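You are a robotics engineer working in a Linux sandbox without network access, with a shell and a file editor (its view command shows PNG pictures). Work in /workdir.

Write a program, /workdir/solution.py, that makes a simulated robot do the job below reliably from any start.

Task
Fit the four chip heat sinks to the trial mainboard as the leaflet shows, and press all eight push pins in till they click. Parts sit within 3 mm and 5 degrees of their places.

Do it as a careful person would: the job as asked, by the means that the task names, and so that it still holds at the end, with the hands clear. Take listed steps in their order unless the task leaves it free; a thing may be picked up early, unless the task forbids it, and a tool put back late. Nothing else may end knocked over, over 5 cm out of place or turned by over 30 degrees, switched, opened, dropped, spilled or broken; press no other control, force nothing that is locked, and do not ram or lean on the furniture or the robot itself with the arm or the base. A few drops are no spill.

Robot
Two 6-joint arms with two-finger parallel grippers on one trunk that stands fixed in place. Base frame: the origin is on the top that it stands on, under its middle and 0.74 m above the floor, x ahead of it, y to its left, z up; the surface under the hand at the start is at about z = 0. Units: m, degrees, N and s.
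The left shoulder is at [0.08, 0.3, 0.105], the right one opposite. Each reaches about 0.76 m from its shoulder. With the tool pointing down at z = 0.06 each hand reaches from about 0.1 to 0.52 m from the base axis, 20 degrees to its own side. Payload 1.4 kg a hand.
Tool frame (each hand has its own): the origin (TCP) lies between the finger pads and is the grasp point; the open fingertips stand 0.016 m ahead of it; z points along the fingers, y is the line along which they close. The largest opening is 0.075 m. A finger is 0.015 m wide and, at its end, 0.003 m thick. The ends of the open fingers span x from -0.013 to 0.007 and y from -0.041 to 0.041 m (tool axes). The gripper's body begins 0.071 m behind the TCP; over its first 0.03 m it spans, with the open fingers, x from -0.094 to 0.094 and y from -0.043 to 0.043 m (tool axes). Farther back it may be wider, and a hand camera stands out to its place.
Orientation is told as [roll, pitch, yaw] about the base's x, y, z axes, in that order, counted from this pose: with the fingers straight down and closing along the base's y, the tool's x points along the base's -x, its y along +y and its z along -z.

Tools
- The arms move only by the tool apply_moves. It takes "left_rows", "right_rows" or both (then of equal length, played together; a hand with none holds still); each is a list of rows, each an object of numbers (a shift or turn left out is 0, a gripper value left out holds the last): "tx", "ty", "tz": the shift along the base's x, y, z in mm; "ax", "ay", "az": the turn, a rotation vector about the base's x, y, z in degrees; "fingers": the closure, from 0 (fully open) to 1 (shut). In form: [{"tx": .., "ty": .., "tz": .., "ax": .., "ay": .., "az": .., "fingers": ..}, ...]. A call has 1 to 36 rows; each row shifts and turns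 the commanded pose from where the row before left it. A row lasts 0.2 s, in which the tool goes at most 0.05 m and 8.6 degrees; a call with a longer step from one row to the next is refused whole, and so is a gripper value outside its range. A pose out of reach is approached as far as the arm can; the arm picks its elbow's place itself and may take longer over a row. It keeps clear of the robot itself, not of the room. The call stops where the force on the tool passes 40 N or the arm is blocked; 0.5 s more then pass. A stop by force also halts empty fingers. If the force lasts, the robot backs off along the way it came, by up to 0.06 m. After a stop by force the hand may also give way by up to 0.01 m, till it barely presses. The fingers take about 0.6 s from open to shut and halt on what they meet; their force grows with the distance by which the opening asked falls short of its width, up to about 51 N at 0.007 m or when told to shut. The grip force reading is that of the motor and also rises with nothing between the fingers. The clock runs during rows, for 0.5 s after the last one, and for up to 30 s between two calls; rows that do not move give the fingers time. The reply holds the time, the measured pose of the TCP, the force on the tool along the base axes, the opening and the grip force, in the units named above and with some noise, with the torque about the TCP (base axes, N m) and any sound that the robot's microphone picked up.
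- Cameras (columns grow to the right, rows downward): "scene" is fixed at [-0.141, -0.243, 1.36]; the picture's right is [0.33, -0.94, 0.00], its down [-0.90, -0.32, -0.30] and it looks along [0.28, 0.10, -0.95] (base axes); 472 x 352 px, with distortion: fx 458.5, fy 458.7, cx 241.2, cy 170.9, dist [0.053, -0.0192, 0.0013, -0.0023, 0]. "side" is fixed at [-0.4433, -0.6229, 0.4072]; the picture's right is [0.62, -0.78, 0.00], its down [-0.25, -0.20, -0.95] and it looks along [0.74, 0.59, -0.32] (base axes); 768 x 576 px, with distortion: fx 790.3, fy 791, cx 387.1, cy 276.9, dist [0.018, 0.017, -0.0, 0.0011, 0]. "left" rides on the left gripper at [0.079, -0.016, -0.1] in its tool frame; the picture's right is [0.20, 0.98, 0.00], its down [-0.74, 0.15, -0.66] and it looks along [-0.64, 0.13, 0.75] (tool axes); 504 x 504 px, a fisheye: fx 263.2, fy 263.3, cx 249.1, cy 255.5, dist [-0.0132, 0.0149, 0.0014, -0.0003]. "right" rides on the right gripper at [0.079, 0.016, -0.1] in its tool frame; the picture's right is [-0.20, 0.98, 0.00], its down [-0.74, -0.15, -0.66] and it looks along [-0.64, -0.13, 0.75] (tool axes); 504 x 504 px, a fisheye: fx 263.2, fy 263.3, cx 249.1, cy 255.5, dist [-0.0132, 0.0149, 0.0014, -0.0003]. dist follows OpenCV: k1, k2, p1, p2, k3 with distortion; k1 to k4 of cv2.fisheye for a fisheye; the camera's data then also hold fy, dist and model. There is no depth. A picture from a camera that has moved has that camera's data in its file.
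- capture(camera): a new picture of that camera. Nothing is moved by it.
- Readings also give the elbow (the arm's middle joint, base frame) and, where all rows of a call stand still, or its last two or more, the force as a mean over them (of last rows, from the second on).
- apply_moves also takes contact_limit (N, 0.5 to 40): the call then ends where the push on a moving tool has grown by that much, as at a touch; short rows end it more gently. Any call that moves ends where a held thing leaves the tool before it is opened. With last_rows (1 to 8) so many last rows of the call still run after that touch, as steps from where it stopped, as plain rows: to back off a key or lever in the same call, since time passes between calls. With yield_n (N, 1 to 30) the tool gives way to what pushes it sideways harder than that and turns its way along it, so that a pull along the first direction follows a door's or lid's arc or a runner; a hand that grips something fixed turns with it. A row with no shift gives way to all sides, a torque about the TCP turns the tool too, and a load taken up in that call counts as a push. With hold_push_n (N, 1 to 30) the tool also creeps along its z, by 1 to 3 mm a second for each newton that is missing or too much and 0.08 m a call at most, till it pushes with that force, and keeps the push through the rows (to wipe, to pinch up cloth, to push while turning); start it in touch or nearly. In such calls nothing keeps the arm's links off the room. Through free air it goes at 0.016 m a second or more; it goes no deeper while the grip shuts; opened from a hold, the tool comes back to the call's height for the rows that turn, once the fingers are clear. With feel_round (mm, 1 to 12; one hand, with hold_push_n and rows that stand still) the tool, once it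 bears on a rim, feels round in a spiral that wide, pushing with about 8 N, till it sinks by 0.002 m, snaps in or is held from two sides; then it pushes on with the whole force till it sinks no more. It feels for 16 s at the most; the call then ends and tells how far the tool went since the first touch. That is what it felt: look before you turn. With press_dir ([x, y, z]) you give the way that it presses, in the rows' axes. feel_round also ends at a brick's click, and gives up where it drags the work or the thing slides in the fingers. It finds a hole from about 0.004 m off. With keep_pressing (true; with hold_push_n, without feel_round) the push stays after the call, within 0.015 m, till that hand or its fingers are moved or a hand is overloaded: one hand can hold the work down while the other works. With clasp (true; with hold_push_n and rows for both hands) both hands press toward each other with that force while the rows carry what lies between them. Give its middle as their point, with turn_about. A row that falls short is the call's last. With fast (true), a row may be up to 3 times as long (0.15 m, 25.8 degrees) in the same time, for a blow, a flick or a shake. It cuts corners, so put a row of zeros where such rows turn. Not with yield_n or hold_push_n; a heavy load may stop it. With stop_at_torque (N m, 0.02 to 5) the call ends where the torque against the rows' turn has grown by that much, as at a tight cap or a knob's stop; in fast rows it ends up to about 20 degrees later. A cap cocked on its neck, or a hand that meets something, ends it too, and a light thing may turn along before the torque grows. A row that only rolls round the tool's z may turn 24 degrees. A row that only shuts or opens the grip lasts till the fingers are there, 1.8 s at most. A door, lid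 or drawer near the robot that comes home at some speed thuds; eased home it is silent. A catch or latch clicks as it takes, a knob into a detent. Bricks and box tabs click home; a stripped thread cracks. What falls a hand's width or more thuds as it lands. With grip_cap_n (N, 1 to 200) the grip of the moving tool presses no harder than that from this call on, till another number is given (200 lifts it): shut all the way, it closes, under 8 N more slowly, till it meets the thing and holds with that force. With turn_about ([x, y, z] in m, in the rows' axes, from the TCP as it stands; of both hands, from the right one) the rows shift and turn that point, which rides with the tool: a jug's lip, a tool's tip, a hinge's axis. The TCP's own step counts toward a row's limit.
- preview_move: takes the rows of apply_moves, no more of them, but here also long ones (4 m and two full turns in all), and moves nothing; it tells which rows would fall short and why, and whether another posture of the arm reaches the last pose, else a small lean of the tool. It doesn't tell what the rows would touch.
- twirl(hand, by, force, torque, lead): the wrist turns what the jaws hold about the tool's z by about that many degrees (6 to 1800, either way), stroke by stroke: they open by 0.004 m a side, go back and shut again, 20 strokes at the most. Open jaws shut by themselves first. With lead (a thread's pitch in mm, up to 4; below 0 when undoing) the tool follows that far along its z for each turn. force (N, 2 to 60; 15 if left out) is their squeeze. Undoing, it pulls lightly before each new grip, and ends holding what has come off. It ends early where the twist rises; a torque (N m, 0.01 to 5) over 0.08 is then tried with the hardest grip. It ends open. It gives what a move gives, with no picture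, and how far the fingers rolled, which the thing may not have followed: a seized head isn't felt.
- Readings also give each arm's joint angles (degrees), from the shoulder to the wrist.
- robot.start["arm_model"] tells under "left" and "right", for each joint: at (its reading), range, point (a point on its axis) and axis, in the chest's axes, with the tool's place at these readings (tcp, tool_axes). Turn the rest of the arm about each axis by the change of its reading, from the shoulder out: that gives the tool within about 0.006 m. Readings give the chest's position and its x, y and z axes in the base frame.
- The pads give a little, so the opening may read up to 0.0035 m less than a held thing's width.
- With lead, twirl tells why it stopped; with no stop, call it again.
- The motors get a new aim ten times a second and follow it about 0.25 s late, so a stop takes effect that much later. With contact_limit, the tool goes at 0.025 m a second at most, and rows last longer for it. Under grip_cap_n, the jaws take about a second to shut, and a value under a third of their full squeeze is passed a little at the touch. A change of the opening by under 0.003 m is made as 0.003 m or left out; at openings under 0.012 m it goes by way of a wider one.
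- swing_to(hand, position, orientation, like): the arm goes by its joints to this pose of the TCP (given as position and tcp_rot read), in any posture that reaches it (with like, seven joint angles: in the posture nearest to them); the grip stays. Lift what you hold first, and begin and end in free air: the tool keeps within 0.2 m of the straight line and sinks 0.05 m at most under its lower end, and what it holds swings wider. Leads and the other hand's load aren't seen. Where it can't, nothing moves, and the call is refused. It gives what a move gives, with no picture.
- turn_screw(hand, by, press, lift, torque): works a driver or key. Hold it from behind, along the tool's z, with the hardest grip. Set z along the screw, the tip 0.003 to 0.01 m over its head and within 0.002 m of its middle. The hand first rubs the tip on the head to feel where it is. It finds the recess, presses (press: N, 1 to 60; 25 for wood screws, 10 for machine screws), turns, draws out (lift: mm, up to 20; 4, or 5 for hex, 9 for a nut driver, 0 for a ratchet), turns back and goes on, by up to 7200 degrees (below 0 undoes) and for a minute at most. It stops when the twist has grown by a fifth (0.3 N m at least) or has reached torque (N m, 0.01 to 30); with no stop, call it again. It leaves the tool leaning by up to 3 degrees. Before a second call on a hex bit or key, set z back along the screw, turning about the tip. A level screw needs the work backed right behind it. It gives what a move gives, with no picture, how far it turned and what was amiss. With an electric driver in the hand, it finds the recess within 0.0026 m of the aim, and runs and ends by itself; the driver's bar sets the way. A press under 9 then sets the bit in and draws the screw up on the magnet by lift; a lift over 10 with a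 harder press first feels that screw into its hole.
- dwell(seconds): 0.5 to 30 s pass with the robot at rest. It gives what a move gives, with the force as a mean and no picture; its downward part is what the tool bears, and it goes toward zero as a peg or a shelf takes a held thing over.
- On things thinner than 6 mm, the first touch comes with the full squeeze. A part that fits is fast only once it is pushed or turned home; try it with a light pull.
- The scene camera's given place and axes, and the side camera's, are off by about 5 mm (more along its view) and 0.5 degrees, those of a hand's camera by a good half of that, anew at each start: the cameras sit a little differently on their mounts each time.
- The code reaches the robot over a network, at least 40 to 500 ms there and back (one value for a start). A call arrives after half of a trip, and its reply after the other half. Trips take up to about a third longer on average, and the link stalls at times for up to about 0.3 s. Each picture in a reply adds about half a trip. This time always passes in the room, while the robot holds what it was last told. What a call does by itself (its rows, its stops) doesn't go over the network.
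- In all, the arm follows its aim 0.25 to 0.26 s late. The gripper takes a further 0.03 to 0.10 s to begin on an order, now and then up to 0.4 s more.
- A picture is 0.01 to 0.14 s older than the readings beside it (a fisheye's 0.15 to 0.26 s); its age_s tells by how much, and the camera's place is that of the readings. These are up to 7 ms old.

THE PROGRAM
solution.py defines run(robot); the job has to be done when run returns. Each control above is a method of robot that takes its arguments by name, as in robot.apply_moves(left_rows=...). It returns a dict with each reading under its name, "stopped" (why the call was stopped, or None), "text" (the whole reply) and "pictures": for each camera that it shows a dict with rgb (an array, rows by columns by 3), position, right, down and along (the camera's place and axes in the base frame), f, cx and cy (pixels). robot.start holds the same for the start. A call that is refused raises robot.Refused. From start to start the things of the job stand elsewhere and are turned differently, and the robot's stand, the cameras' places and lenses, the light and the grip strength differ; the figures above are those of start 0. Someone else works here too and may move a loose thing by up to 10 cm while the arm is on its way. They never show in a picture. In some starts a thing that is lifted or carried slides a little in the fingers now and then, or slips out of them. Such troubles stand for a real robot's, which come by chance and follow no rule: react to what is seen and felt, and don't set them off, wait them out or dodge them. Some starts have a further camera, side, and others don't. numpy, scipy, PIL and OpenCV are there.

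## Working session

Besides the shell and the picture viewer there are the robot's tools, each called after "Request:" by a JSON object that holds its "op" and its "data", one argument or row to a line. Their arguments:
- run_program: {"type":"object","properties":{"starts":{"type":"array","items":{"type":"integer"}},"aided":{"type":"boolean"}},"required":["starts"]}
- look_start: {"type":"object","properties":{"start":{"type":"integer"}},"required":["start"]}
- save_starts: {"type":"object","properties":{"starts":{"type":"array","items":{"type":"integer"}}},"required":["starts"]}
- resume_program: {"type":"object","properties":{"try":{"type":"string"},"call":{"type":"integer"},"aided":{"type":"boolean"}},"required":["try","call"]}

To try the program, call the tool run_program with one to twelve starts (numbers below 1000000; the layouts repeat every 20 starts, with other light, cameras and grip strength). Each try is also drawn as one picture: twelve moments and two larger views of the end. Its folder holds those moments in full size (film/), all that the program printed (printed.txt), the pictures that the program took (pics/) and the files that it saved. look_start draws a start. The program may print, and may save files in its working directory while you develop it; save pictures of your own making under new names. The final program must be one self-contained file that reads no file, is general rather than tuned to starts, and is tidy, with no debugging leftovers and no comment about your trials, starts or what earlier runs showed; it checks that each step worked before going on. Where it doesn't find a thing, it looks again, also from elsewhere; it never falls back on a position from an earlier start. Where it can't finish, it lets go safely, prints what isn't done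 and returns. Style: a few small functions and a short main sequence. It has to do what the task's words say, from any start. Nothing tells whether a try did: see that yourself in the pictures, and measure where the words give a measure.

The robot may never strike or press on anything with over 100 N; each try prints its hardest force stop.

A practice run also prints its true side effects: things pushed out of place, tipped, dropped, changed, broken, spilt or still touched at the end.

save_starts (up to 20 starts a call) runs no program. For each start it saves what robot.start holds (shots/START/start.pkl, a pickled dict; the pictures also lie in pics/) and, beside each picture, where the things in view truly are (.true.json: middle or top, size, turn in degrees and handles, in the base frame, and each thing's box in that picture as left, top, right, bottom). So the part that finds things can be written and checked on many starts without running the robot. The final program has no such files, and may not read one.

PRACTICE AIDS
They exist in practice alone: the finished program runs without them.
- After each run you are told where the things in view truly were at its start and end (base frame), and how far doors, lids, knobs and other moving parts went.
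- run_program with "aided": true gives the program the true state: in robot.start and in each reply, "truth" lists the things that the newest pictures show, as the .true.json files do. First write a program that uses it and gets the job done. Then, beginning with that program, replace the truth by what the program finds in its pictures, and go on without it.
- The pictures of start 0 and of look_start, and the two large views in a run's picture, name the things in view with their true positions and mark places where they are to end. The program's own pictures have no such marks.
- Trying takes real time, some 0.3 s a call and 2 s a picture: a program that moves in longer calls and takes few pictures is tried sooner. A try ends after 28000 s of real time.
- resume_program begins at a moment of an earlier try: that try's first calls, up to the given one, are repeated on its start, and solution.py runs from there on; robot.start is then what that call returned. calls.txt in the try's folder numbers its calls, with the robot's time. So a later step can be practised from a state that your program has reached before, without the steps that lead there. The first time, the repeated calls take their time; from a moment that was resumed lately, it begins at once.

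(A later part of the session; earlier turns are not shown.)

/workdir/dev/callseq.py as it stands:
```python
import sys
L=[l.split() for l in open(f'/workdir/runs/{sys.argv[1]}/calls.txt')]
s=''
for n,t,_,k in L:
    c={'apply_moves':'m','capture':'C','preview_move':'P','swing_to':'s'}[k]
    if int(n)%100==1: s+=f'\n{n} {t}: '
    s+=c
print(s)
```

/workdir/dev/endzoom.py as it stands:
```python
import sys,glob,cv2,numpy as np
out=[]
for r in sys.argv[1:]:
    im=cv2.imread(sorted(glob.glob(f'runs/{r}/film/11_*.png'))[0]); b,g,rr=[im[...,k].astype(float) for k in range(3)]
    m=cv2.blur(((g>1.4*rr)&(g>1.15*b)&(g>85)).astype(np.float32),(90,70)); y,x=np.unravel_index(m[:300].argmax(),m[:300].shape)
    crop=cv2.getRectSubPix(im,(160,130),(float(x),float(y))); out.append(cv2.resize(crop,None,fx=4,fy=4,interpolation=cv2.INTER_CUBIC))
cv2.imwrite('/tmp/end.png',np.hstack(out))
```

```bash
cd /workdir && python dev/endzoom.py 102_start145 102_start177; python dev/callseq.py 102_start177; grep -v -E "^[0-9]+ [0-9.]+ s [a-z_]+$" runs/102_start177/calls.txt | head; cat runs/102_start177/printed.txt
```

```text
1 3.1: msmsCmsmsCmmsCmmsCmmsCmmsCmmsCmmsCmmsCmmsCmmsCmmsCmmsmmsCmmsCmmsCmmsCmmsCmmsCmmsCmmsCmmsCmmsCmsmmsCm
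101 223.7: sCmsCmsCmsCmsCmsCmsCmsCmsCmsmmsCmsCmsCmsCmsCmsCmsCmsCmsCmsCmsCmsCmsmmmsCmmsCmmsCmmsCmmsCmsPmmsCmmmmm
201 488.3: msmmmmmmmsCmsmmsCmsCmsmPmmsCmmmmmmmsmmmmmmmmsmPmmsCmmmmmsCmCmmmmmmmmmmmmmCmsmPmmsCmmmmmmsCmCmmmmmmmm
301 703.7: mCmsmPmmsCmmmmmmmmmmmmmsCmCmmmmmmmmCmsPmmsCmmmmmmmmmsCmCmmmmmCmPmmsCmmmmmmmsmmsmmmmmmmmmmmmmsmsCmsmC
401 904.7: mmmmmmmmmmmmmmmsmPmmsCmmmmmmmsmmsmmmmmmmmmmmmmmsmsCmsmCmmmmmmmmmmmmmmmPmmsCmmmmmmmsmmsmmmmmmmmmmmmsm
501 1107.2: sCmsmCmmmmmmmmmmsmPmmsCmmmmmmsmmsmmmmmmmmmmmmmsmsCmsmCmmmmmmmmmmmmmmmmmmmmmmmmmmmmsmPmmsCmmmmmmmmmms
601 1319.7: mmsmmmmmmmmmmmmmsmsCmsmCmmmmmmmmmmmmmPPPPPPPPmmsCmmmmmmmsmmmmmmmmsmPmmsCmmmmmmsmmsmmmmmmmmmmmmsmsCms
701 1520.2: mCmmmmmmmmmmmmsmPPPPPPPPmPPPPmmsCmmmmmmmsmmmmmmmPmmsCmmmmmmmmmsmmsmmmmmmmmmmmmsmsCmsmCmmmmmmmmmmsmPP
801 1702.4: PPPPPPmPPPmPPmPmPPPPmmsCmmmmmmmmmmsmmmmmmmmmsPmmsCmmmmmmsmmsmmmmmmmmmmmsmsCmsmCmmmmmmmmmmmms
All four sinks are seated and all eight pins have clicked.
```

View /tmp/end.png

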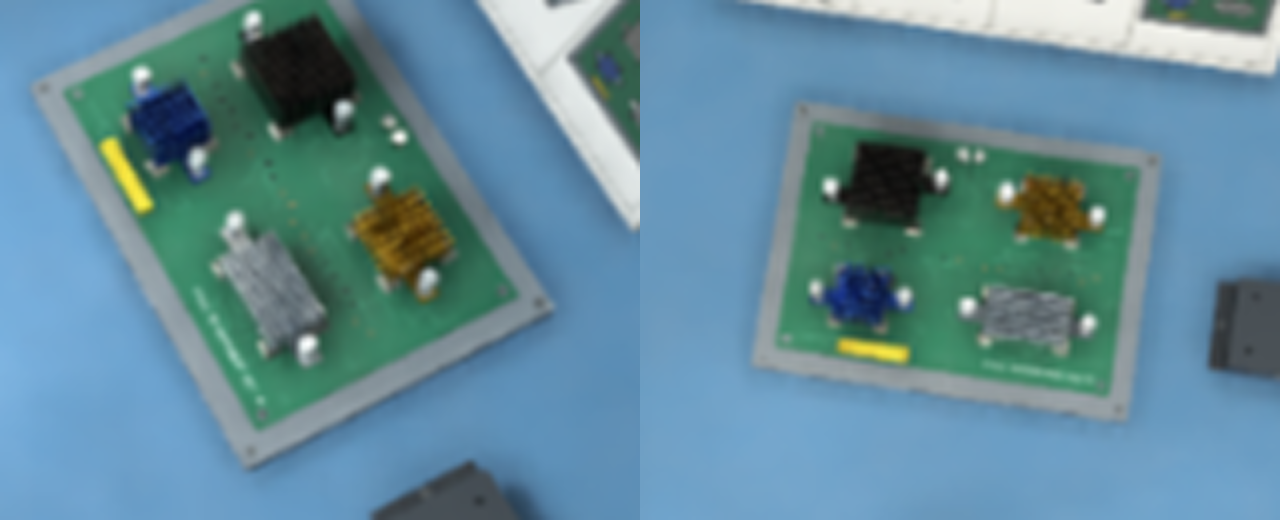

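View /workdir/runs/102_start177/film.png

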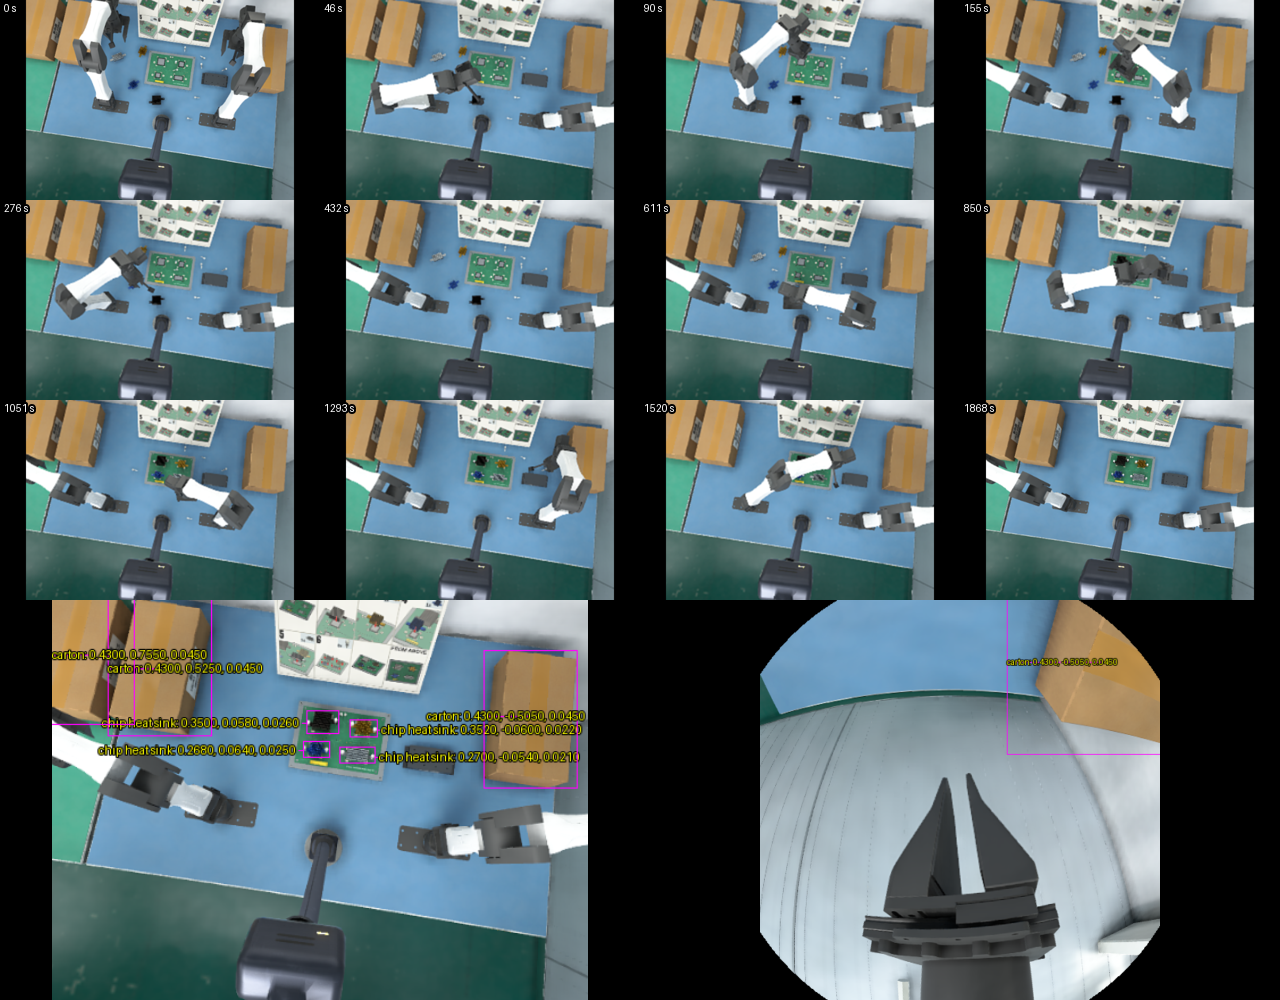

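```bash
cd /workdir && cat src/f_calibrate.py; python - <<'E'
L=[l.split() for l in open('/workdir/runs/102_start177/calls.txt')]
t0=0;s=''
for n,t,_,k in L:
    n=int(n);t=float(t)
    if 160<=n<=225 or 815<=n<=850: s+=f'{n}{k[0]}{t-t0:.1f} '
    t0=t
print(s)
E
```

```text
# ---------------------------------------------------------------- calibration

ERROR_SPREAD = np.r_[np.radians([0.5, 0.7, 1, 3, 3, 3, 1e-3, 0.02, 0.05, 0.07, 0.15, 1e-3]),
                     [2 * MM, 2 * MM, 4 * MM], [0.3 * DEG] * 3, [6 * MM, 6 * MM, 4 * MM], [0.4 * DEG, 0.8 * DEG, 1e-4]]


def oblongs(mask, size):
    """The poses of those patches in a chart that are about so wide and long."""
    labels, count = ndimage.label(mask)
    for label in range(1, count + 1):
        middle, sides, angle = cv2.minAreaRect(np.argwhere(labels == label).astype(np.float32))
        if np.abs(np.sort(sides) * CELL - size).max() < 0.025:
            yield flat(*(CORNER + CELL * np.array(middle)), (angle + 90 * (sides[0] > sides[1])) * DEG)


def far_views(bench):
    """Views of the whole table: from above, with the arms parked in two ways, and from the side if it can be had."""
    views = []
    for turned in (0.3, 1):
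        for arm in bench.arms:
            bench.park(arm, turned)
        views.append(bench.overview())
    yield from reversed(views)
    if "side" in bench.robot.start["pictures"]:
        yield View(bench.robot.capture(camera="side")["pictures"]["side"], [])


def find_board(views):
    """The board's rough pose: a green oblong on the mat, with the yellow connector on its near side."""
    around = rectangle(0 * Z, CARRIER_SIZE + 0.03, Z, 20)[:, :3]
    connector = grid(np.arange(-85, -69), np.arange(25, 75), [0]) * MM
    for view in views:
        rgb, distance = from_above(view, BOARD_TOP)
        for place in oblongs(~opened(~is_green(rgb) | (distance > 2), 6 * MM), BOARD_SIZE):
            if is_mat(at(rgb, carry(place, around)), 1.17).mean() > 0.4:
                both_ways = place, place @ spin(np.pi * Z)
                return max(both_ways, key=lambda m: (at(rgb, carry(m, connector)) @ [1, 0, -1]).mean())
    raise Trouble("the board is not in sight")


def sighting(view, seen, covariance, noise):
    return view, seen, inv(np.linalg.cholesky(4 * covariance + np.diag(np.repeat(noise, 3) ** 2)))


def adjust(bench, mounts):
    """Finds the arms' errors and the board's pose that best explain all sightings of board and fingers."""
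    def adopt(x):
        bench.arms[0].errors, bench.arms[1].errors, bench.board = x[:24], x[24:48], flat(*x[48:])

    def misses(x):
        adopt(x)
        rows = [(bench.board - bench.rough_board)[:2, 3] / (5 * MM)]
        for arm in bench.arms:
            rows.append(arm.errors / ERROR_SPREAD)
            pairs = [(inv(arm.mount), s) for s in mounts if s[0].arm is arm]
            pairs += [(inv(camera_of(s[0])) @ bench.board, s) for s in bench.sightings if s[0].arm is arm]
            rows += [weight @ between(np.eye(4), expected @ inv(seen)) for expected, (_, seen, weight) in pairs]
        return np.concatenate(rows)

    x = np.r_[bench.arms[0].errors, bench.arms[1].errors, bench.board[:2, 3], between(np.eye(4), bench.board)[5]]
    for _ in range(3):
        r, j = linearise(misses, x)
        weighted = j.T / (1 + (r / 3) ** 2)
        x = x - np.linalg.solve(weighted @ j + np.eye(len(x)), weighted @ r)
    adopt(x)


def camera_of(view):
    arm = view.arm
    return arm.chain(view.motors - view.slack + arm.bend(view.motors))[0] @ arm.mount


def close_views(bench, arm, points, count):
    """Looks at the points from near by, in postures that differ as much as they can."""
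    q, distance = bench.viewpoints(arm, points)
    q = q[np.argsort(-(distance ** -1.0).sum(1))[:10 * count]]
    chosen = [q[0]]
    while len(chosen) < count:
        chosen.append(q[norm((q[:, None] - chosen) * [2, 2, 2, 1, 1, 0.7]).min(1).argmax()])
    views = []
    for k, posture in enumerate(in_turn(arm.q, chosen)):
        arm.grip((0.075, 0.015)[k % 2])
        bench.travel(arm, posture)
        views.append(arm.look())
    bench.park(arm)
    return views


def calibrate(bench):
    """Learns from views of the fingers and the board where the hands and the board truly are."""
    mounts, views, bench.sightings = [], [], []
    for arm in bench.arms:
        own = close_views(bench, arm, carry(bench.board, grid([-0.06, 0, 0.06], [-0.09, 0, 0.09], [CHIP_TOP])), 10)
        for view in own:
            view.place = arm.mount
        seen, _, covariance = fit_camera(own, finger_edges, np.eye(4), (2.5 * MM, 0.3 * DEG), (14, 8, 4, 2, 2))
        LOG("fingers", _)
        mounts.append(sighting(own[0], seen, covariance, (0.15 * MM, 0.05 * DEG)))
        adjust(bench, mounts)
        for view in own:
            hide_fingers(view)
        for view in own + own:
            if not any(view is s[0] for s in bench.sightings):
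                view.place = camera_of(view)
                seen, share, covariance = fit_camera([view], board_edges, bench.board, (10 * MM, 3 * DEG),
                                                     (30, 20, 10, 5, 3, 2))
                if share > 0.5:
                    bench.sightings.append(sighting(view, seen, covariance, (0.3 * MM, 0.07 * DEG)))
                    adjust(bench, mounts)
        if sum(s[0].arm is arm for s in bench.sightings) < 5:
            raise Trouble(f"the {arm.hand} camera does not see the board well")
        LOG("sightings", len(bench.sightings))
        views += own
    for view in views:
        view.place = camera_of(view)
    return views


def survey(bench, arm, wanted):
    """Looks at as much of the wanted ground as the arm can see from near by."""
    q, distance = bench.viewpoints(arm, wanted)
    worth, chosen = np.clip(0.25 / distance, 0.6, 1) ** 2 * (distance < 0.36), []
    best = np.zeros(len(wanted))
    while True:
        gain = np.maximum(worth - best, 0).sum(1)
        if gain.max() < (3 if chosen else 0.1):
            break
        chosen.append(q[gain.argmax()])
        best = np.maximum(best, worth[gain.argmax()])
    views = []
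    bench.park(bench.other(arm))
    arm.grip(0.015)
    for posture in in_turn(arm.q, chosen):
        bench.travel(arm, posture)
        views.append(hide_fingers(arm.look()))
    bench.park(arm)
    return views


160a3.3 161s1.1 162c0.4 163a3.3 164s1.1 165c0.3 166a8.4 167s1.1 168a10.6 169a8.1 170a3.7 171s1.0 172c0.4 173a2.1 174a3.9 175s1.0 176c0.6 177a1.9 178a6.1 179s1.1 180c0.4 181a1.8 182a4.8 183s1.0 184c0.4 185a1.9 186a3.9 187s1.1 188c0.4 189a6.5 190s1.1 191p30.3 192a1.5 193a6.5 194s1.0 195c0.4 196a2.0 197a1.5 198a2.2 199a1.5 200a2.1 201a6.4 202s1.1 203a1.8 204a1.9 205a1.3 206a1.5 207a2.1 208a1.6 209a4.0 210s1.0 211c0.4 212a5.8 213s1.0 214a2.1 215a5.6 216s1.0 217c0.4 218a5.1 219s1.1 220c0.4 221a6.7 222s1.1 223a13.4 224p0.3 225a1.3 815p0.4 816a1.5 817p0.3 818p0.4 819p0.4 820p0.3 821a1.5 822a7.2 823s1.1 824c0.3 825a2.2 826a1.5 827a1.5 828a1.4 829a1.5 830a1.4 831a2.1 832a1.5 833a2.1 834a4.8 835s1.1 836a2.1 837a1.4 838a2.1 839a1.8 840a1.9 841a1.3 842a1.5 843a2.1 844a7.6 845s1.0 846p0.4 847a1.3 848a6.5 849s1.1 850c0.4 
```

```bash
cd /workdir && python - <<'E'
L=[l.split() for l in open('/workdir/runs/102_start177/calls.txt')]
t0=0;s=''
for n,t,_,k in L:
    n=int(n);t=float(t)
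    if n>=191:
        if k[0]=='a': s+=f'{t-t0:.1f} '
        elif k[0]=='s': s+=f's{t-t0:.1f} ' if t-t0>1.35 else 's '
        elif k[0]=='c': s+=f'\n{n}C '
        else: s+='P'
    t0=t
print(s)
E
```

```text
P1.5 6.5 s 
195C 2.0 1.5 2.2 1.5 2.1 6.4 s 1.8 1.9 1.3 1.5 2.1 1.6 4.0 s 
211C 5.8 s 2.1 5.6 s 
217C 5.1 s 
220C 6.7 s 13.4 P1.3 7.6 s 
228C 2.1 1.5 1.5 2.2 1.5 2.1 7.1 s 2.0 1.5 1.5 2.0 1.2 1.5 2.1 5.8 s 1.7 P1.3 6.7 s 
251C 2.2 2.1 2.0 2.0 4.5 s 
258C 3.4 
260C 1.7 1.5 1.5 1.5 1.4 1.5 1.5 1.4 1.5 2.7 1.2 1.5 2.0 
274C 8.3 s 1.5 P1.2 5.8 s 
282C 2.1 1.4 2.2 2.0 2.0 6.1 s 
290C 3.4 
292C 1.7 1.4 1.5 1.5 1.5 2.4 1.3 1.5 2.0 
302C 7.4 s 1.5 P1.2 7.9 s 
310C 2.1 1.5 1.5 1.4 1.5 1.5 1.5 1.4 1.5 2.1 1.5 2.0 3.2 s 
325C 2.9 
327C 1.7 1.6 1.4 1.5 2.3 1.3 1.9 2.1 
336C 7.4 s P1.3 6.9 s 
343C 2.2 1.4 1.5 1.4 1.5 2.2 1.5 2.1 4.6 s 
354C 3.2 
356C 1.6 2.2 1.2 1.5 2.0 
362C 5.1 P1.2 6.3 s 
368C 2.2 1.4 2.5 1.4 2.1 8.3 4.2 s 1.5 4.9 s 3.3 1.3 1.8 1.6 1.5 1.5 1.5 1.5 1.5 1.7 1.2 3.3 4.7 s 3.4 s 
396C 4.8 s 1.9 
400C 1.7 1.5 1.8 2.4 1.7 1.4 1.5 2.0 2.2 1.9 1.9 1.5 1.3 2.2 9.0 s 1.5 P1.3 5.2 s 
422C 2.1 1.4 1.5 2.4 1.5 2.1 5.7 s 1.5 4.9 s 3.3 1.2 2.0 1.5 1.4 1.5 1.8 1.5 1.5 1.5 1.7 1.2 3.3 4.8 s 3.4 s 
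451C 4.6 s 1.9 
455C 1.7 1.4 1.5 2.1 1.5 1.5 1.4 2.1 2.5 2.1 2.2 1.4 1.5 2.3 3.7 P1.3 4.5 s 
475C 2.1 1.5 1.5 2.1 1.5 2.1 4.8 s 1.2 5.0 s 3.2 1.3 1.9 1.5 1.6 1.6 1.4 1.5 1.7 1.3 3.2 4.7 s 4.2 s 
502C 7.8 s 1.9 
506C 1.7 1.5 1.5 1.9 2.3 1.9 1.5 1.7 2.2 9.0 s 1.5 P1.3 6.4 s 
523C 2.1 1.5 2.3 1.4 2.1 8.1 s 1.5 4.7 s 3.3 1.8 1.8 1.6 1.7 1.5 2.0 1.4 1.5 1.7 1.3 3.4 4.8 s 4.2 s 
550C 7.7 s 1.9 
554C 1.7 1.5 1.5 1.5 1.5 1.4 1.5 1.5 1.5 1.7 2.3 1.5 1.5 1.5 1.9 2.1 1.5 1.5 1.5 1.4 1.9 2.1 1.8 1.9 1.5 1.4 2.3 7.8 s 1.5 P1.3 5.4 s 
589C 2.1 1.5 1.5 2.2 1.7 1.9 1.4 2.1 8.2 3.6 s 1.5 5.3 s 3.3 1.3 2.4 2.1 1.7 1.6 1.5 1.5 1.5 1.7 1.2 3.5 4.8 s 3.6 s 
620C 7.6 s 1.7 
624C 1.6 1.5 1.5 1.5 1.4 1.8 2.2 1.9 1.5 1.3 1.5 2.1 3.3 PPPPPPPP1.3 6.0 s 
649C 2.1 1.5 1.5 2.2 1.4 2.2 5.4 s 1.8 1.5 1.5 2.0 1.3 1.4 2.1 8.1 s 1.5 P1.3 6.7 s 
672C 2.1 1.5 2.0 1.4 2.1 4.8 s 1.8 4.9 s 3.4 1.3 1.8 1.5 1.5 1.5 1.7 1.5 1.7 1.3 3.2 4.7 s 3.6 s 
698C 7.5 s 1.7 
702C 1.7 1.5 1.5 1.4 1.6 2.7 2.0 2.0 1.5 1.3 2.3 8.6 s 1.5 PPPPPPPP2.3 PPPP1.2 7.5 s 
733C 2.3 1.5 1.5 2.3 1.5 2.1 5.8 s 2.0 1.5 1.4 2.3 1.2 1.5 2.1 P1.3 4.1 s 
753C 2.3 1.5 1.5 1.5 1.4 2.4 1.4 2.1 5.5 s 1.5 4.9 s 3.5 1.2 1.9 1.6 1.7 2.0 1.5 1.5 1.6 1.3 3.4 4.8 s 3.4 s 
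782C 5.0 s 1.7 
786C 1.7 1.5 1.8 2.5 2.1 2.1 1.4 1.5 2.1 7.3 s 1.5 PPPPPPPP2.0 PPP1.5 PP1.4 P1.5 PPPP1.5 7.2 s 
824C 2.2 1.5 1.5 1.4 1.5 1.4 2.1 1.5 2.1 4.8 s 2.1 1.4 2.1 1.8 1.9 1.3 1.5 2.1 7.6 s P1.3 6.5 s 
850C 2.1 1.5 2.1 1.5 2.3 5.5 s 1.5 4.9 s 3.2 1.3 1.8 1.7 2.0 1.7 1.5 1.7 1.2 3.5 5.0 s 2.7 s 
875C 4.4 s 1.7 
879C 1.7 1.5 1.6 2.1 1.8 1.7 1.5 1.4 2.1 1.7 8.1 2.1 s 
```

```bash
cd /workdir && cat > solution.py <<'E'
def run(robot):
    s=robot.start
    print(s["stopped"], s["left_position"], s["left_force"], s["right_position"], s["right_force"])
E
sed -n 834,846p runs/102_start177/calls.txt
```

```text
834 1744.5 s apply_moves
835 1745.6 s swing_to
836 1747.7 s apply_moves
837 1749.1 s apply_moves
838 1751.2 s apply_moves
839 1753.0 s apply_moves
840 1754.9 s apply_moves
841 1756.2 s apply_moves
842 1757.7 s apply_moves
843 1759.8 s apply_moves
844 1767.4 s apply_moves
845 1768.4 s swing_to
846 1768.8 s preview_move
```

Request:
{"op": "resume_program", "data": {
  "try": "102_start177",
  "call": 595,
  "aided": true
}}

```text
start 177: the program ran to its end; ended at 1302 s after 0 calls; force stops 0; side effects: none; picture: runs/103_start177/film.png
truly, at the start (base frame, m): chip heat sink middle [0.124, 0.049, 0.013], turned 100.0 degrees; chip heat sink middle [0.4, 0.175, 0.009], turned 167.0 degrees; chip heat sink middle [0.194, 0.194, 0.012], turned -48.0 degrees; chip heat sink middle [0.341, 0.312, 0.008], turned 121.0 degrees; push pin middle [0.361, -0.176, 0.004], turned -171.0 degrees; push pin middle [0.448, -0.068, 0.004], turned -108.0 degrees; push pin middle [0.358, -0.307, 0.004], turned 123.0 degrees; push pin middle [0.313, -0.03, 0.015], turned 24.0 degrees; push pin middle [0.415, -0.176, 0.004], turned -7.0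 degrees; push pin middle [0.051, -0.147, 0.004], turned -169.0 degrees; push pin middle [0.356, -0.027, 0.018], turned -137.0 degrees; push pin middle [0.175, -0.174, 0.004], turned -12.0 degrees; carton middle [0.43, -0.505, 0.045], turned 0.0 degrees; carton middle [0.43, 0.525, 0.045], turned 0.0 degrees; trial mainboard leaflet middle [0.578, 0.003, 0.133], turned -90.0 degrees
truly, at the end (base frame, m): chip heat sink middle [0.35, 0.058, 0.026], turned 90.0 degrees; chip heat sink middle [0.352, -0.06, 0.022], turned 90.0 degrees; chip heat sink middle [0.268, 0.064, 0.025], turned -90.0 degrees; chip heat sink middle [0.27, -0.054, 0.021], turned 90.0 degrees; push pin middle [0.359, 0.02, 0.021], turned -105.0 degrees; push pin middle [0.448, -0.068, 0.004], turned -108.0 degrees; push pin middle [0.358, -0.307, 0.004], turned 123.0 degrees; push pin middle [0.27, 0.033, 0.021], turned 145.0 degrees; push pin middle [0.415, -0.176, 0.004], turned -7.0 degrees; push pin middle [0.051, -0.147, 0.004], turned -169.0 degrees; push pin middle [0.341, 0.096, 0.021], turned 105.0 degrees; carton middle [0.43, -0.505, 0.045], turned 0.0 degrees; carton middle [0.43, 0.525, 0.045], turned 0.0 degrees; carton middle [0.43, 0.755, 0.045], turned 0.0 degrees; trial mainboard leaflet middle [0.578, 0.003, 0.133], turned -90.0 degrees; fin pack middle [0.235, 0.975, 0.01], turned -90.0 degrees
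None [0.1368, 0.59, 0.2047] [-0.3, -0.6, -0.9] [0.3616, -0.3134, 0.0166] [0.4, 0.7, 8.4]
```

Request:
{"op": "resume_program", "data": {
  "try": "102_start177",
  "call": 840,
  "aided": true
}}

```text
start 177: the program ran to its end; ended at 1755 s after 0 calls; force stops 1, the hardest at 40 N; side effects: pp pin5 is still touched; picture: runs/104_start177/film.png
truly, at the start (base frame, m): chip heat sink middle [0.124, 0.049, 0.013], turned 100.0 degrees; chip heat sink middle [0.4, 0.175, 0.009], turned 167.0 degrees; chip heat sink middle [0.194, 0.194, 0.012], turned -48.0 degrees; chip heat sink middle [0.341, 0.312, 0.008], turned 121.0 degrees; push pin middle [0.361, -0.176, 0.004], turned -171.0 degrees; push pin middle [0.448, -0.068, 0.004], turned -108.0 degrees; push pin middle [0.358, -0.307, 0.004], turned 123.0 degrees; push pin middle [0.313, -0.03, 0.015], turned 24.0 degrees; push pin middle [0.415, -0.176, 0.004], turned -7.0 degrees; push pin middle [0.051, -0.147, 0.004], turned -169.0 degrees; push pin middle [0.356, -0.027, 0.018], turned -137.0 degrees; push pin middle [0.175, -0.174, 0.004], turned -12.0 degrees; carton middle [0.43, -0.505, 0.045], turned 0.0 degrees; carton middle [0.43, 0.525, 0.045], turned 0.0 degrees; trial mainboard leaflet middle [0.578, 0.003, 0.133], turned -90.0 degrees
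truly, at the end (base frame, m): chip heat sink middle [0.35, 0.058, 0.026], turned 90.0 degrees; chip heat sink middle [0.352, -0.06, 0.022], turned 90.0 degrees; chip heat sink middle [0.268, 0.064, 0.025], turned -90.0 degrees; chip heat sink middle [0.27, -0.054, 0.021], turned 90.0 degrees; push pin middle [0.359, 0.02, 0.021], turned -105.0 degrees; push pin middle [0.356, -0.027, 0.021], turned 165.0 degrees; push pin middle [0.27, 0.033, 0.021], turned 145.0 degrees; push pin middle [0.348, -0.093, 0.021], turned -180.0 degrees; push pin middle [0.133, -0.043, 0.005], turned 151.0 degrees; push pin middle [0.341, 0.096, 0.021], turned 105.0 degrees; push pin middle [0.266, 0.095, 0.021], turned -174.0 degrees; carton middle [0.43, -0.505, 0.045], turned 0.0 degrees; trial mainboard leaflet middle [0.578, 0.003, 0.133], turned -90.0 degrees
None [0.1331, -0.0432, 0.025] [-0.7, -0.8, 7.8] [0.1313, -0.5845, 0.1989] [-0.3, 1.3, -0.4]
```

Request:
{"op": "resume_program", "data": {
  "try": "102_start177",
  "call": 731,
  "aided": true
}}

```text
start 177: the program ran to its end; ended at 1567 s after 0 calls; force stops 1, the hardest at 40 N; side effects: none; picture: runs/105_start177/film.png
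truly, at the start (base frame, m): chip heat sink middle [0.124, 0.049, 0.013], turned 100.0 degrees; chip heat sink middle [0.4, 0.175, 0.009], turned 167.0 degrees; chip heat sink middle [0.194, 0.194, 0.012], turned -48.0 degrees; chip heat sink middle [0.341, 0.312, 0.008], turned 121.0 degrees; push pin middle [0.361, -0.176, 0.004], turned -171.0 degrees; push pin middle [0.448, -0.068, 0.004], turned -108.0 degrees; push pin middle [0.358, -0.307, 0.004], turned 123.0 degrees; push pin middle [0.313, -0.03, 0.015], turned 24.0 degrees; push pin middle [0.415, -0.176, 0.004], turned -7.0 degrees; push pin middle [0.051, -0.147, 0.004], turned -169.0 degrees; push pin middle [0.356, -0.027, 0.018], turned -137.0 degrees; push pin middle [0.175, -0.174, 0.004], turned -12.0 degrees; carton middle [0.43, -0.505, 0.045], turned 0.0 degrees; carton middle [0.43, 0.525, 0.045], turned 0.0 degrees; trial mainboard leaflet middle [0.578, 0.003, 0.133], turned -90.0 degrees
truly, at the end (base frame, m): chip heat sink middle [0.35, 0.058, 0.026], turned 90.0 degrees; chip heat sink middle [0.352, -0.06, 0.022], turned 90.0 degrees; chip heat sink middle [0.268, 0.064, 0.025], turned -90.0 degrees; chip heat sink middle [0.27, -0.054, 0.021], turned 90.0 degrees; push pin middle [0.359, 0.02, 0.021], turned -105.0 degrees; push pin middle [0.356, -0.027, 0.021], turned 165.0 degrees; push pin middle [0.27, 0.033, 0.021], turned 145.0 degrees; push pin middle [0.348, -0.093, 0.021], turned -180.0 degrees; push pin middle [0.051, -0.147, 0.004], turned -169.0 degrees; push pin middle [0.341, 0.096, 0.021], turned 105.0 degrees; push pin middle [0.266, 0.095, 0.021], turned -174.0 degrees; trial mainboard leaflet middle [0.578, 0.003, 0.133], turned -90.0 degrees; carton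 middle [0.43, -0.505, 0.045], turned 0.0 degrees
None [0.4485, -0.0793, 0.0583] [-2.3, 1.5, -0.1] [0.1327, -0.5881, 0.2034] [0.1, -0.8, 1.2]
```

Request:
{"op": "resume_program", "data": {
  "try": "102_start177",
  "call": 607,
  "aided": true
}}

```text
start 177: the program ran to its end; ended at 1335 s after 0 calls; force stops 0; side effects: pp pin2 is still touched; picture: runs/106_start177/film.png
truly, at the start (base frame, m): chip heat sink middle [0.124, 0.049, 0.013], turned 100.0 degrees; chip heat sink middle [0.4, 0.175, 0.009], turned 167.0 degrees; chip heat sink middle [0.194, 0.194, 0.012], turned -48.0 degrees; chip heat sink middle [0.341, 0.312, 0.008], turned 121.0 degrees; push pin middle [0.361, -0.176, 0.004], turned -171.0 degrees; push pin middle [0.448, -0.068, 0.004], turned -108.0 degrees; push pin middle [0.358, -0.307, 0.004], turned 123.0 degrees; push pin middle [0.313, -0.03, 0.015], turned 24.0 degrees; push pin middle [0.415, -0.176, 0.004], turned -7.0 degrees; push pin middle [0.051, -0.147, 0.004], turned -169.0 degrees; push pin middle [0.356, -0.027, 0.018], turned -137.0 degrees; push pin middle [0.175, -0.174, 0.004], turned -12.0 degrees; carton middle [0.43, -0.505, 0.045], turned 0.0 degrees; carton middle [0.43, 0.525, 0.045], turned 0.0 degrees; trial mainboard leaflet middle [0.578, 0.003, 0.133], turned -90.0 degrees
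truly, at the end (base frame, m): chip heat sink middle [0.35, 0.058, 0.026], turned 90.0 degrees; chip heat sink middle [0.352, -0.06, 0.022], turned 90.0 degrees; chip heat sink middle [0.268, 0.064, 0.025], turned -90.0 degrees; chip heat sink middle [0.27, -0.054, 0.021], turned 90.0 degrees; push pin middle [0.359, 0.02, 0.021], turned -105.0 degrees; push pin middle [0.448, -0.068, 0.004], turned -108.0 degrees; push pin middle [0.262, 0.015, 0.131], turned -119.0 degrees; push pin middle [0.27, 0.033, 0.021], turned 145.0 degrees; push pin middle [0.415, -0.176, 0.004], turned -7.0 degrees; push pin middle [0.051, -0.147, 0.004], turned -169.0 degrees; push pin middle [0.341, 0.096, 0.021], turned 105.0 degrees; push pin middle [0.266, 0.095, 0.021], turned -174.0 degrees; trial mainboard leaflet middle [0.578, 0.003, 0.133], turned -90.0 degrees
None [0.2859, 0.0278, 0.1212] [1.8, -3.1, 1.2] [0.2478, 0.0161, 0.146] [0.7, 1.5, 0.1]
```

Request:
{"op": "resume_program", "data": {
  "try": "102_start177",
  "call": 664,
  "aided": true
}}

```text
start 177: the program ran to its end; ended at 1436 s after 0 calls; force stops 1, the hardest at 40 N; side effects: none; picture: runs/107_start177/film.png
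truly, at the start (base frame, m): chip heat sink middle [0.124, 0.049, 0.013], turned 100.0 degrees; chip heat sink middle [0.4, 0.175, 0.009], turned 167.0 degrees; chip heat sink middle [0.194, 0.194, 0.012], turned -48.0 degrees; chip heat sink middle [0.341, 0.312, 0.008], turned 121.0 degrees; push pin middle [0.361, -0.176, 0.004], turned -171.0 degrees; push pin middle [0.448, -0.068, 0.004], turned -108.0 degrees; push pin middle [0.358, -0.307, 0.004], turned 123.0 degrees; push pin middle [0.313, -0.03, 0.015], turned 24.0 degrees; push pin middle [0.415, -0.176, 0.004], turned -7.0 degrees; push pin middle [0.051, -0.147, 0.004], turned -169.0 degrees; push pin middle [0.356, -0.027, 0.018], turned -137.0 degrees; push pin middle [0.175, -0.174, 0.004], turned -12.0 degrees; carton middle [0.43, -0.505, 0.045], turned 0.0 degrees; carton middle [0.43, 0.525, 0.045], turned 0.0 degrees; trial mainboard leaflet middle [0.578, 0.003, 0.133], turned -90.0 degrees
truly, at the end (base frame, m): chip heat sink middle [0.35, 0.058, 0.026], turned 90.0 degrees; chip heat sink middle [0.352, -0.06, 0.022], turned 90.0 degrees; chip heat sink middle [0.268, 0.064, 0.025], turned -90.0 degrees; chip heat sink middle [0.27, -0.054, 0.021], turned 90.0 degrees; push pin middle [0.359, 0.02, 0.021], turned -105.0 degrees; push pin middle [0.448, -0.068, 0.004], turned -108.0 degrees; push pin middle [0.356, -0.027, 0.021], turned 165.0 degrees; push pin middle [0.27, 0.033, 0.021], turned 145.0 degrees; push pin middle [0.14, 0.085, 0.004], turned 15.0 degrees; push pin middle [0.051, -0.147, 0.004], turned -169.0 degrees; push pin middle [0.341, 0.096, 0.021], turned 105.0 degrees; push pin middle [0.266, 0.095, 0.021], turned -174.0 degrees; carton middle [0.43, 0.525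, 0.045], turned 0.0 degrees; carton middle [0.43, 0.755, 0.045], turned 0.0 degrees; trial mainboard leaflet middle [0.578, 0.003, 0.133], turned -90.0 degrees; fin pack middle [0.235, 0.975, 0.01], turned -90.0 degrees
None [0.1364, 0.5909, 0.2044] [-0.7, -0.7, -0.2] [0.138, 0.0756, 0.0504] [-0.5, 0.3, -1.5]
```

Request:
{"op": "resume_program", "data": {
  "try": "102_start177",
  "call": 633,
  "aided": true
}}

```text
start 177: the program ran to its end; ended at 1386 s after 0 calls; force stops 1, the hardest at 40 N; side effects: pp pin2 is still touched; picture: runs/108_start177/film.png
truly, at the start (base frame, m): chip heat sink middle [0.124, 0.049, 0.013], turned 100.0 degrees; chip heat sink middle [0.4, 0.175, 0.009], turned 167.0 degrees; chip heat sink middle [0.194, 0.194, 0.012], turned -48.0 degrees; chip heat sink middle [0.341, 0.312, 0.008], turned 121.0 degrees; push pin middle [0.361, -0.176, 0.004], turned -171.0 degrees; push pin middle [0.448, -0.068, 0.004], turned -108.0 degrees; push pin middle [0.358, -0.307, 0.004], turned 123.0 degrees; push pin middle [0.313, -0.03, 0.015], turned 24.0 degrees; push pin middle [0.415, -0.176, 0.004], turned -7.0 degrees; push pin middle [0.051, -0.147, 0.004], turned -169.0 degrees; push pin middle [0.356, -0.027, 0.018], turned -137.0 degrees; push pin middle [0.175, -0.174, 0.004], turned -12.0 degrees; carton middle [0.43, -0.505, 0.045], turned 0.0 degrees; carton middle [0.43, 0.525, 0.045], turned 0.0 degrees; trial mainboard leaflet middle [0.578, 0.003, 0.133], turned -90.0 degrees
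truly, at the end (base frame, m): chip heat sink middle [0.35, 0.058, 0.026], turned 90.0 degrees; chip heat sink middle [0.352, -0.06, 0.022], turned 90.0 degrees; chip heat sink middle [0.268, 0.064, 0.025], turned -90.0 degrees; chip heat sink middle [0.27, -0.054, 0.021], turned 90.0 degrees; push pin middle [0.359, 0.02, 0.021], turned -105.0 degrees; push pin middle [0.448, -0.068, 0.004], turned -108.0 degrees; push pin middle [0.356, -0.027, 0.021], turned 165.0 degrees; push pin middle [0.27, 0.033, 0.021], turned 145.0 degrees; push pin middle [0.415, -0.176, 0.004], turned -7.0 degrees; push pin middle [0.051, -0.147, 0.004], turned -169.0 degrees; push pin middle [0.341, 0.096, 0.021], turned 105.0 degrees; push pin middle [0.266, 0.095, 0.021], turned -174.0 degrees; trial mainboard leaflet middle [0.578, 0.003, 0.133], turned -90.0 degrees; carton middle [0.43, 0.525, 0.045], turned 0.0 degrees; carton middle [0.43, 0.755, 0.045], turned 0.0 degrees; fin pack middle [0.235, 0.975, 0.01], turned -90.0 degrees
stopped in row 2 (right hand): the force on the tool passed its limit at 40 N (the readings are from after the stop); the commanded pose is now the measured one [0.1367, 0.5909, 0.2043] [-0.7, -0.7, -0.2] [0.3489, -0.0202, 0.0455] [0.4, 0.9, 1.6]
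```

```bash
cd /workdir && cp dev/final_v5.py solution.py && cmp solution.py runs/102_start177/solution.py && echo same
```

```text
same
```

Request:
{"op": "run_program", "data": {
  "starts": [146,147,148,149,150,151]
}}

```text
start 146: the program ran to its end; ended at 1851 s after 967 calls; force stops 0; side effects: none; picture: runs/109_start146/film.png
truly, at the start (base frame, m): chip heat sink middle [0.123, 0.435, 0.013], turned 131.0 degrees; chip heat sink middle [0.353, 0.571, 0.009], turned -85.0 degrees; chip heat sink middle [0.277, 0.459, 0.012], turned 117.0 degrees; chip heat sink middle [0.185, 0.226, 0.008], turned -111.0 degrees; push pin middle [0.117, -0.025, 0.004], turned 28.0 degrees; push pin middle [0.563, 0.073, 0.004], turned -10.0 degrees; push pin middle [0.244, 0.176, 0.004], turned -23.0 degrees; push pin middle [0.439, -0.09, 0.004], turned 158.0 degrees; push pin middle [0.357, 0.075, 0.005], turned 41.0 degrees; push pin middle [0.252, 0.04, 0.004], turned 26.0 degrees; push pin middle [0.381, 0.013, 0.004], turned 80.0 degrees; carton middle [0.48, -0.255, 0.045], turned 0.0 degrees; trial mainboard leaflet middle [0.587, 0.364, 0.133], turned -80.0 degrees; carton middle [0.607, -0.35, 0.51], turned -90.0 degrees
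truly, at the end (base frame, m): chip heat sink middle [0.4, 0.308, 0.026], turned 90.0 degrees; chip heat sink middle [0.402, 0.19, 0.022], turned -90.0 degrees; chip heat sink middle [0.318, 0.314, 0.025], turned 90.0 degrees; chip heat sink middle [0.32, 0.196, 0.021], turned -90.0 degrees; push pin middle [0.32, 0.283, 0.021], turned 105.0 degrees; push pin middle [0.409, 0.27, 0.021], turned -105.0 degrees; push pin middle [0.406, 0.223, 0.021], turned 15.0 degrees; push pin middle [0.316, 0.345, 0.021], turned -37.0 degrees; push pin middle [0.398, 0.157, 0.021], turned -142.0 degrees; push pin middle [0.32, 0.154, 0.021], turned 173.0 degrees; push pin middle [0.391, 0.346, 0.021], turned 104.0 degrees; push pin middle [0.32, 0.238, 0.021], turned 59.0 degrees; carton middle [0.48, 0.775, 0.045], turned 0.0 degrees
Trouble: the black part is no longer where it was
Trouble: stopped in row 36 (left hand): the held thing left the tool; the commanded pose is now the measured one
Trouble: the pin part cannot be taken where it lies
All four sinks are seated and all eight pins have clicked.

start 147: the program ran to its end; ended at 1520 s after 839 calls; force stops 0; side effects: none; picture: runs/109_start147/film.png
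truly, at the start (base frame, m): chip heat sink middle [0.372, 0.296, 0.013], turned 70.0 degrees; chip heat sink middle [0.273, 0.45, 0.009], turned 172.0 degrees; chip heat sink middle [0.17, 0.261, 0.012], turned 58.0 degrees; chip heat sink middle [0.292, 0.318, 0.008], turned 79.0 degrees; push pin middle [0.403, 0.094, 0.011], turned 161.0 degrees; push pin middle [0.171, 0.152, 0.004], turned 125.0 degrees; push pin middle [0.149, -0.248, 0.004], turned -107.0 degrees; push pin middle [0.324, -0.044, 0.007], turned -114.0 degrees; push pin middle [0.361, -0.285, 0.004], turned -43.0 degrees; push pin middle [0.147, -0.076, 0.004], turned -88.0 degrees; push pin middle [0.387, -0.143, 0.004], turned -127.0 degrees; push pin middle [0.114, -0.146, 0.004], turned -133.0 degrees; carton middle [0.43, -0.405, 0.045], turned 0.0 degrees; trial mainboard leaflet middle [0.55, 0.062, 0.133], turned -87.0 degrees; carton middle [0.43, 0.625, 0.045], turned 0.0 degrees
truly, at the end (base frame, m): chip heat sink middle [0.35, 0.158, 0.026], turned 90.0 degrees; chip heat sink middle [0.352, 0.04, 0.022], turned 90.0 degrees; chip heat sink middle [0.268, 0.164, 0.025], turned -90.0 degrees; chip heat sink middle [0.27, 0.046, 0.021], turned -90.0 degrees; push pin middle [0.27, 0.133, 0.021], turned -105.0 degrees; push pin middle [0.359, 0.12, 0.021], turned -105.0 degrees; push pin middle [0.27, 0.004, 0.021], turned 171.0 degrees; push pin middle [0.348, 0.007, 0.021], turned 8.0 degrees; push pin middle [0.356, 0.073, 0.021], turned -75.0 degrees; push pin middle [0.341, 0.196, 0.021], turned -7.0 degrees; push pin middle [0.266, 0.195, 0.021], turned 82.0 degrees; push pin middle [0.27, 0.088, 0.021], turned 150.0 degrees; carton middle [0.43, 0.625, 0.045],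 turned 0.0 degrees; carton middle [0.43, -0.405, 0.045], turned 0.0 degrees; carton middle [0.43, 0.855, 0.045], turned 0.0 degrees
Trouble: stopped in row 15 (right hand): the held thing left the tool; the commanded pose is now the measured one
Trouble: the blue part is no longer where it was
All four sinks are seated and all eight pins have clicked.

start 148: the program ran to its end; ended at 1744 s after 868 calls; force stops 0; side effects: none; picture: runs/109_start148/film.png
truly, at the start (base frame, m): chip heat sink middle [0.165, 0.216, 0.013], turned 109.0 degrees; chip heat sink middle [0.481, 0.31, 0.009], turned -52.0 degrees; chip heat sink middle [0.397, 0.141, 0.012], turned -156.0 degrees; chip heat sink middle [0.343, 0.242, 0.008], turned -135.0 degrees; push pin middle [0.372, 0.044, 0.015], turned 147.0 degrees; push pin middle [0.474, -0.251, 0.004], turned 48.0 degrees; push pin middle [0.227, -0.219, 0.004], turned -21.0 degrees; push pin middle [0.174, -0.391, 0.004], turned 23.0 degrees; push pin middle [0.505, -0.072, 0.004], turned -19.0 degrees; push pin middle [0.198, -0.099, 0.004], turned -105.0 degrees; push pin middle [0.484, -0.205, 0.004], turned 9.0 degrees; push pin middle [0.452, -0.374, 0.004], turned -47.0 degrees; carton middle [0.48, 0.475, 0.045], turned 0.0 degrees; carton middle [0.48, -0.555, 0.045], turned 0.0 degrees; trial mainboard leaflet middle [0.631, -0.038, 0.133], turned -89.0 degrees; carton middle [0.48, 0.705, 0.045], turned 0.0 degrees
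truly, at the end (base frame, m): chip heat sink middle [0.4, 0.008, 0.026], turned 90.0 degrees; chip heat sink middle [0.402, -0.11, 0.022], turned -90.0 degrees; chip heat sink middle [0.318, 0.014, 0.025], turned -90.0 degrees; chip heat sink middle [0.32, -0.104, 0.021], turned 90.0 degrees; push pin middle [0.391, 0.046, 0.021], turned -16.0 degrees; push pin middle [0.406, -0.077, 0.021], turned 106.0 degrees; push pin middle [0.32, -0.017, 0.021], turned -76.0 degrees; push pin middle [0.32, -0.146, 0.021], turned 105.0 degrees; push pin middle [0.32, -0.062, 0.021], turned 73.0 degrees; push pin middle [0.409, -0.03, 0.021], turned -76.0 degrees; push pin middle [0.316, 0.045, 0.021], turned 159.0 degrees; push pin middle [0.398, -0.143, 0.021], turned -105.0 degrees; carton middle [0.48, -0.555, 0.045], turned 0.0 degrees; carton middle [0.48, 0.475, 0.045], turned 0.0 degrees; carton middle [0.48, 0.705, 0.045], turned 0.0 degrees
Trouble: the blue part is no longer where it was
Trouble: the fingers do not get down round the pin part
All four sinks are seated and all eight pins have clicked.

start 149: the program ran to its end; ended at 1441 s after 782 calls; force stops 0; side effects: none; picture: runs/109_start149/film.png
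truly, at the start (base frame, m): chip heat sink middle [0.439, 0.178, 0.013], turned -44.0 degrees; chip heat sink middle [0.212, 0.334, 0.009], turned 43.0 degrees; chip heat sink middle [0.565, 0.359, 0.012], turned 135.0 degrees; chip heat sink middle [0.317, 0.216, 0.008], turned 34.0 degrees; push pin middle [0.481, -0.092, 0.004], turned -17.0 degrees; push pin middle [0.183, -0.328, 0.004], turned 96.0 degrees; push pin middle [0.259, -0.142, 0.004], turned 33.0 degrees; push pin middle [0.444, -0.214, 0.004], turned 142.0 degrees; push pin middle [0.213, -0.276, 0.004], turned -97.0 degrees; push pin middle [0.256, -0.397, 0.004], turned 125.0 degrees; push pin middle [0.302, -0.158, 0.004], turned -54.0 degrees; push pin middle [0.436, -0.142, 0.007], turned -58.0 degrees; carton middle [0.48, -0.505, 0.045], turned 0.0 degrees; carton middle [0.48, 0.525, 0.045], turned 0.0 degrees; trial mainboard leaflet middle [0.62, -0.06, 0.133], turned -93.0 degrees
truly, at the end (base frame, m): chip heat sink middle [0.4, 0.058, 0.026], turned -90.0 degrees; chip heat sink middle [0.402, -0.06, 0.022], turned -89.0 degrees; chip heat sink middle [0.318, 0.064, 0.025], turned 90.0 degrees; chip heat sink middle [0.32, -0.054, 0.021], turned -90.0 degrees; push pin middle [0.406, -0.027, 0.021], turned 150.0 degrees; push pin middle [0.32, 0.033, 0.021], turned -105.0 degrees; push pin middle [0.316, 0.095, 0.021], turned 158.0 degrees; push pin middle [0.398, -0.093, 0.021], turned -67.0 degrees; push pin middle [0.409, 0.02, 0.021], turned -74.0 degrees; push pin middle [0.32, -0.096, 0.021], turned -157.0 degrees; push pin middle [0.32, -0.012, 0.021], turned 164.0 degrees; push pin middle [0.391, 0.096, 0.021], turned 74.0 degrees; carton middle [0.48, 0.525,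 0.045], turned 0.0 degrees; carton middle [0.48, -0.505, 0.045], turned 0.0 degrees; carton middle [0.48, 0.755, 0.045], turned 0.0 degrees
All four sinks are seated and all eight pins have clicked.

start 150: the program ran to its end; ended at 1882 s after 897 calls; force stops 0; side effects: none; picture: runs/109_start150/film.png
truly, at the start (base frame, m): chip heat sink middle [0.529, 0.284, 0.013], turned 57.0 degrees; chip heat sink middle [0.346, 0.247, 0.009], turned -36.0 degrees; chip heat sink middle [0.167, 0.146, 0.012], turned -145.0 degrees; chip heat sink middle [0.19, 0.039, 0.008], turned -50.0 degrees; push pin middle [0.33, -0.383, 0.004], turned -61.0 degrees; push pin middle [0.255, -0.182, 0.004], turned 89.0 degrees; push pin middle [0.467, 0.011, 0.008], turned -13.0 degrees; push pin middle [0.469, -0.344, 0.004], turned -26.0 degrees; push pin middle [0.242, -0.308, 0.004], turned -104.0 degrees; push pin middle [0.283, -0.023, 0.015], turned -180.0 degrees; push pin middle [0.442, -0.219, 0.004], turned 28.0 degrees; push pin middle [0.386, -0.203, 0.004], turned 64.0 degrees; carton middle [0.48, -0.505, 0.045], turned 0.0 degrees; carton middle [0.48, 0.525, 0.045], turned 0.0 degrees; trial mainboard leaflet middle [0.615, 0.003, 0.133], turned -93.0 degrees
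truly, at the end (base frame, m): chip heat sink middle [0.4, 0.058, 0.026], turned 91.0 degrees; chip heat sink middle [0.402, -0.06, 0.022], turned -90.0 degrees; chip heat sink middle [0.318, 0.064, 0.025], turned 90.0 degrees; chip heat sink middle [0.32, -0.054, 0.021], turned -90.0 degrees; push pin middle [0.32, -0.096, 0.021], turned 45.0 degrees; push pin middle [0.32, 0.033, 0.021], turned -149.0 degrees; push pin middle [0.409, 0.02, 0.021], turned -113.0 degrees; push pin middle [0.316, 0.095, 0.021], turned -174.0 degrees; push pin middle [0.406, -0.027, 0.021], turned 173.0 degrees; push pin middle [0.391, 0.096, 0.021], turned 128.0 degrees; push pin middle [0.32, -0.012, 0.021], turned 98.0 degrees; push pin middle [0.398, -0.093, 0.021], turned -107.0 degrees; carton middle [0.48, 0.525, 0.045], turned 0.0 degrees; carton middle [0.48, -0.505, 0.045], turned 0.0 degrees; carton middle [0.48, 0.755, 0.045], turned 0.0 degrees
All four sinks are seated and all eight pins have clicked.

start 151: the program ran to its end; ended at 1453 s after 775 calls; force stops 0; side effects: none; picture: runs/109_start151/film.png
truly, at the start (base frame, m): chip heat sink middle [0.439, 0.273, 0.013], turned 158.0 degrees; chip heat sink middle [0.101, 0.129, 0.009], turned -74.0 degrees; chip heat sink middle [0.396, 0.391, 0.012], turned 131.0 degrees; chip heat sink middle [0.336, 0.256, 0.008], turned -86.0 degrees; push pin middle [0.175, -0.207, 0.004], turned -10.0 degrees; push pin middle [0.261, -0.275, 0.004], turned 80.0 degrees; push pin middle [0.269, -0.143, 0.004], turned -122.0 degrees; push pin middle [0.432, -0.327, 0.004], turned -126.0 degrees; push pin middle [0.172, -0.148, 0.004], turned 125.0 degrees; push pin middle [0.172, -0.071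, 0.004], turned -63.0 degrees; push pin middle [0.482, -0.034, 0.004], turned -153.0 degrees; push pin middle [0.216, -0.308, 0.004], turned -102.0 degrees; carton middle [0.48, -0.455, 0.045], turned 0.0 degrees; carton middle [0.48, 0.575, 0.045], turned 0.0 degrees; trial mainboard leaflet middle [0.628, 0.06, 0.133], turned -89.0 degrees
truly, at the end (base frame, m): chip heat sink middle [0.4, 0.108, 0.026], turned 90.0 degrees; chip heat sink middle [0.402, -0.01, 0.022], turned -90.0 degrees; chip heat sink middle [0.318, 0.114, 0.025], turned 90.0 degrees; chip heat sink middle [0.32, -0.004, 0.021], turned 90.0 degrees; push pin middle [0.32, 0.083, 0.021], turned -91.0 degrees; push pin middle [0.398, -0.043, 0.021], turned -105.0 degrees; push pin middle [0.409, 0.07, 0.021], turned -75.0 degrees; push pin middle [0.32, 0.038, 0.021], turned 66.0 degrees; push pin middle [0.316, 0.145, 0.021], turned 67.0 degrees; push pin middle [0.391, 0.146, 0.021], turned -121.0 degrees; push pin middle [0.406, 0.023, 0.021], turned -166.0 degrees; push pin middle [0.32, -0.046, 0.021], turned 66.0 degrees; carton middle [0.48, 0.575, 0.045], turned 0.0 degrees; carton middle [0.48, -0.455, 0.045], turned 0.0 degrees
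All four sinks are seated and all eight pins have clicked.
```

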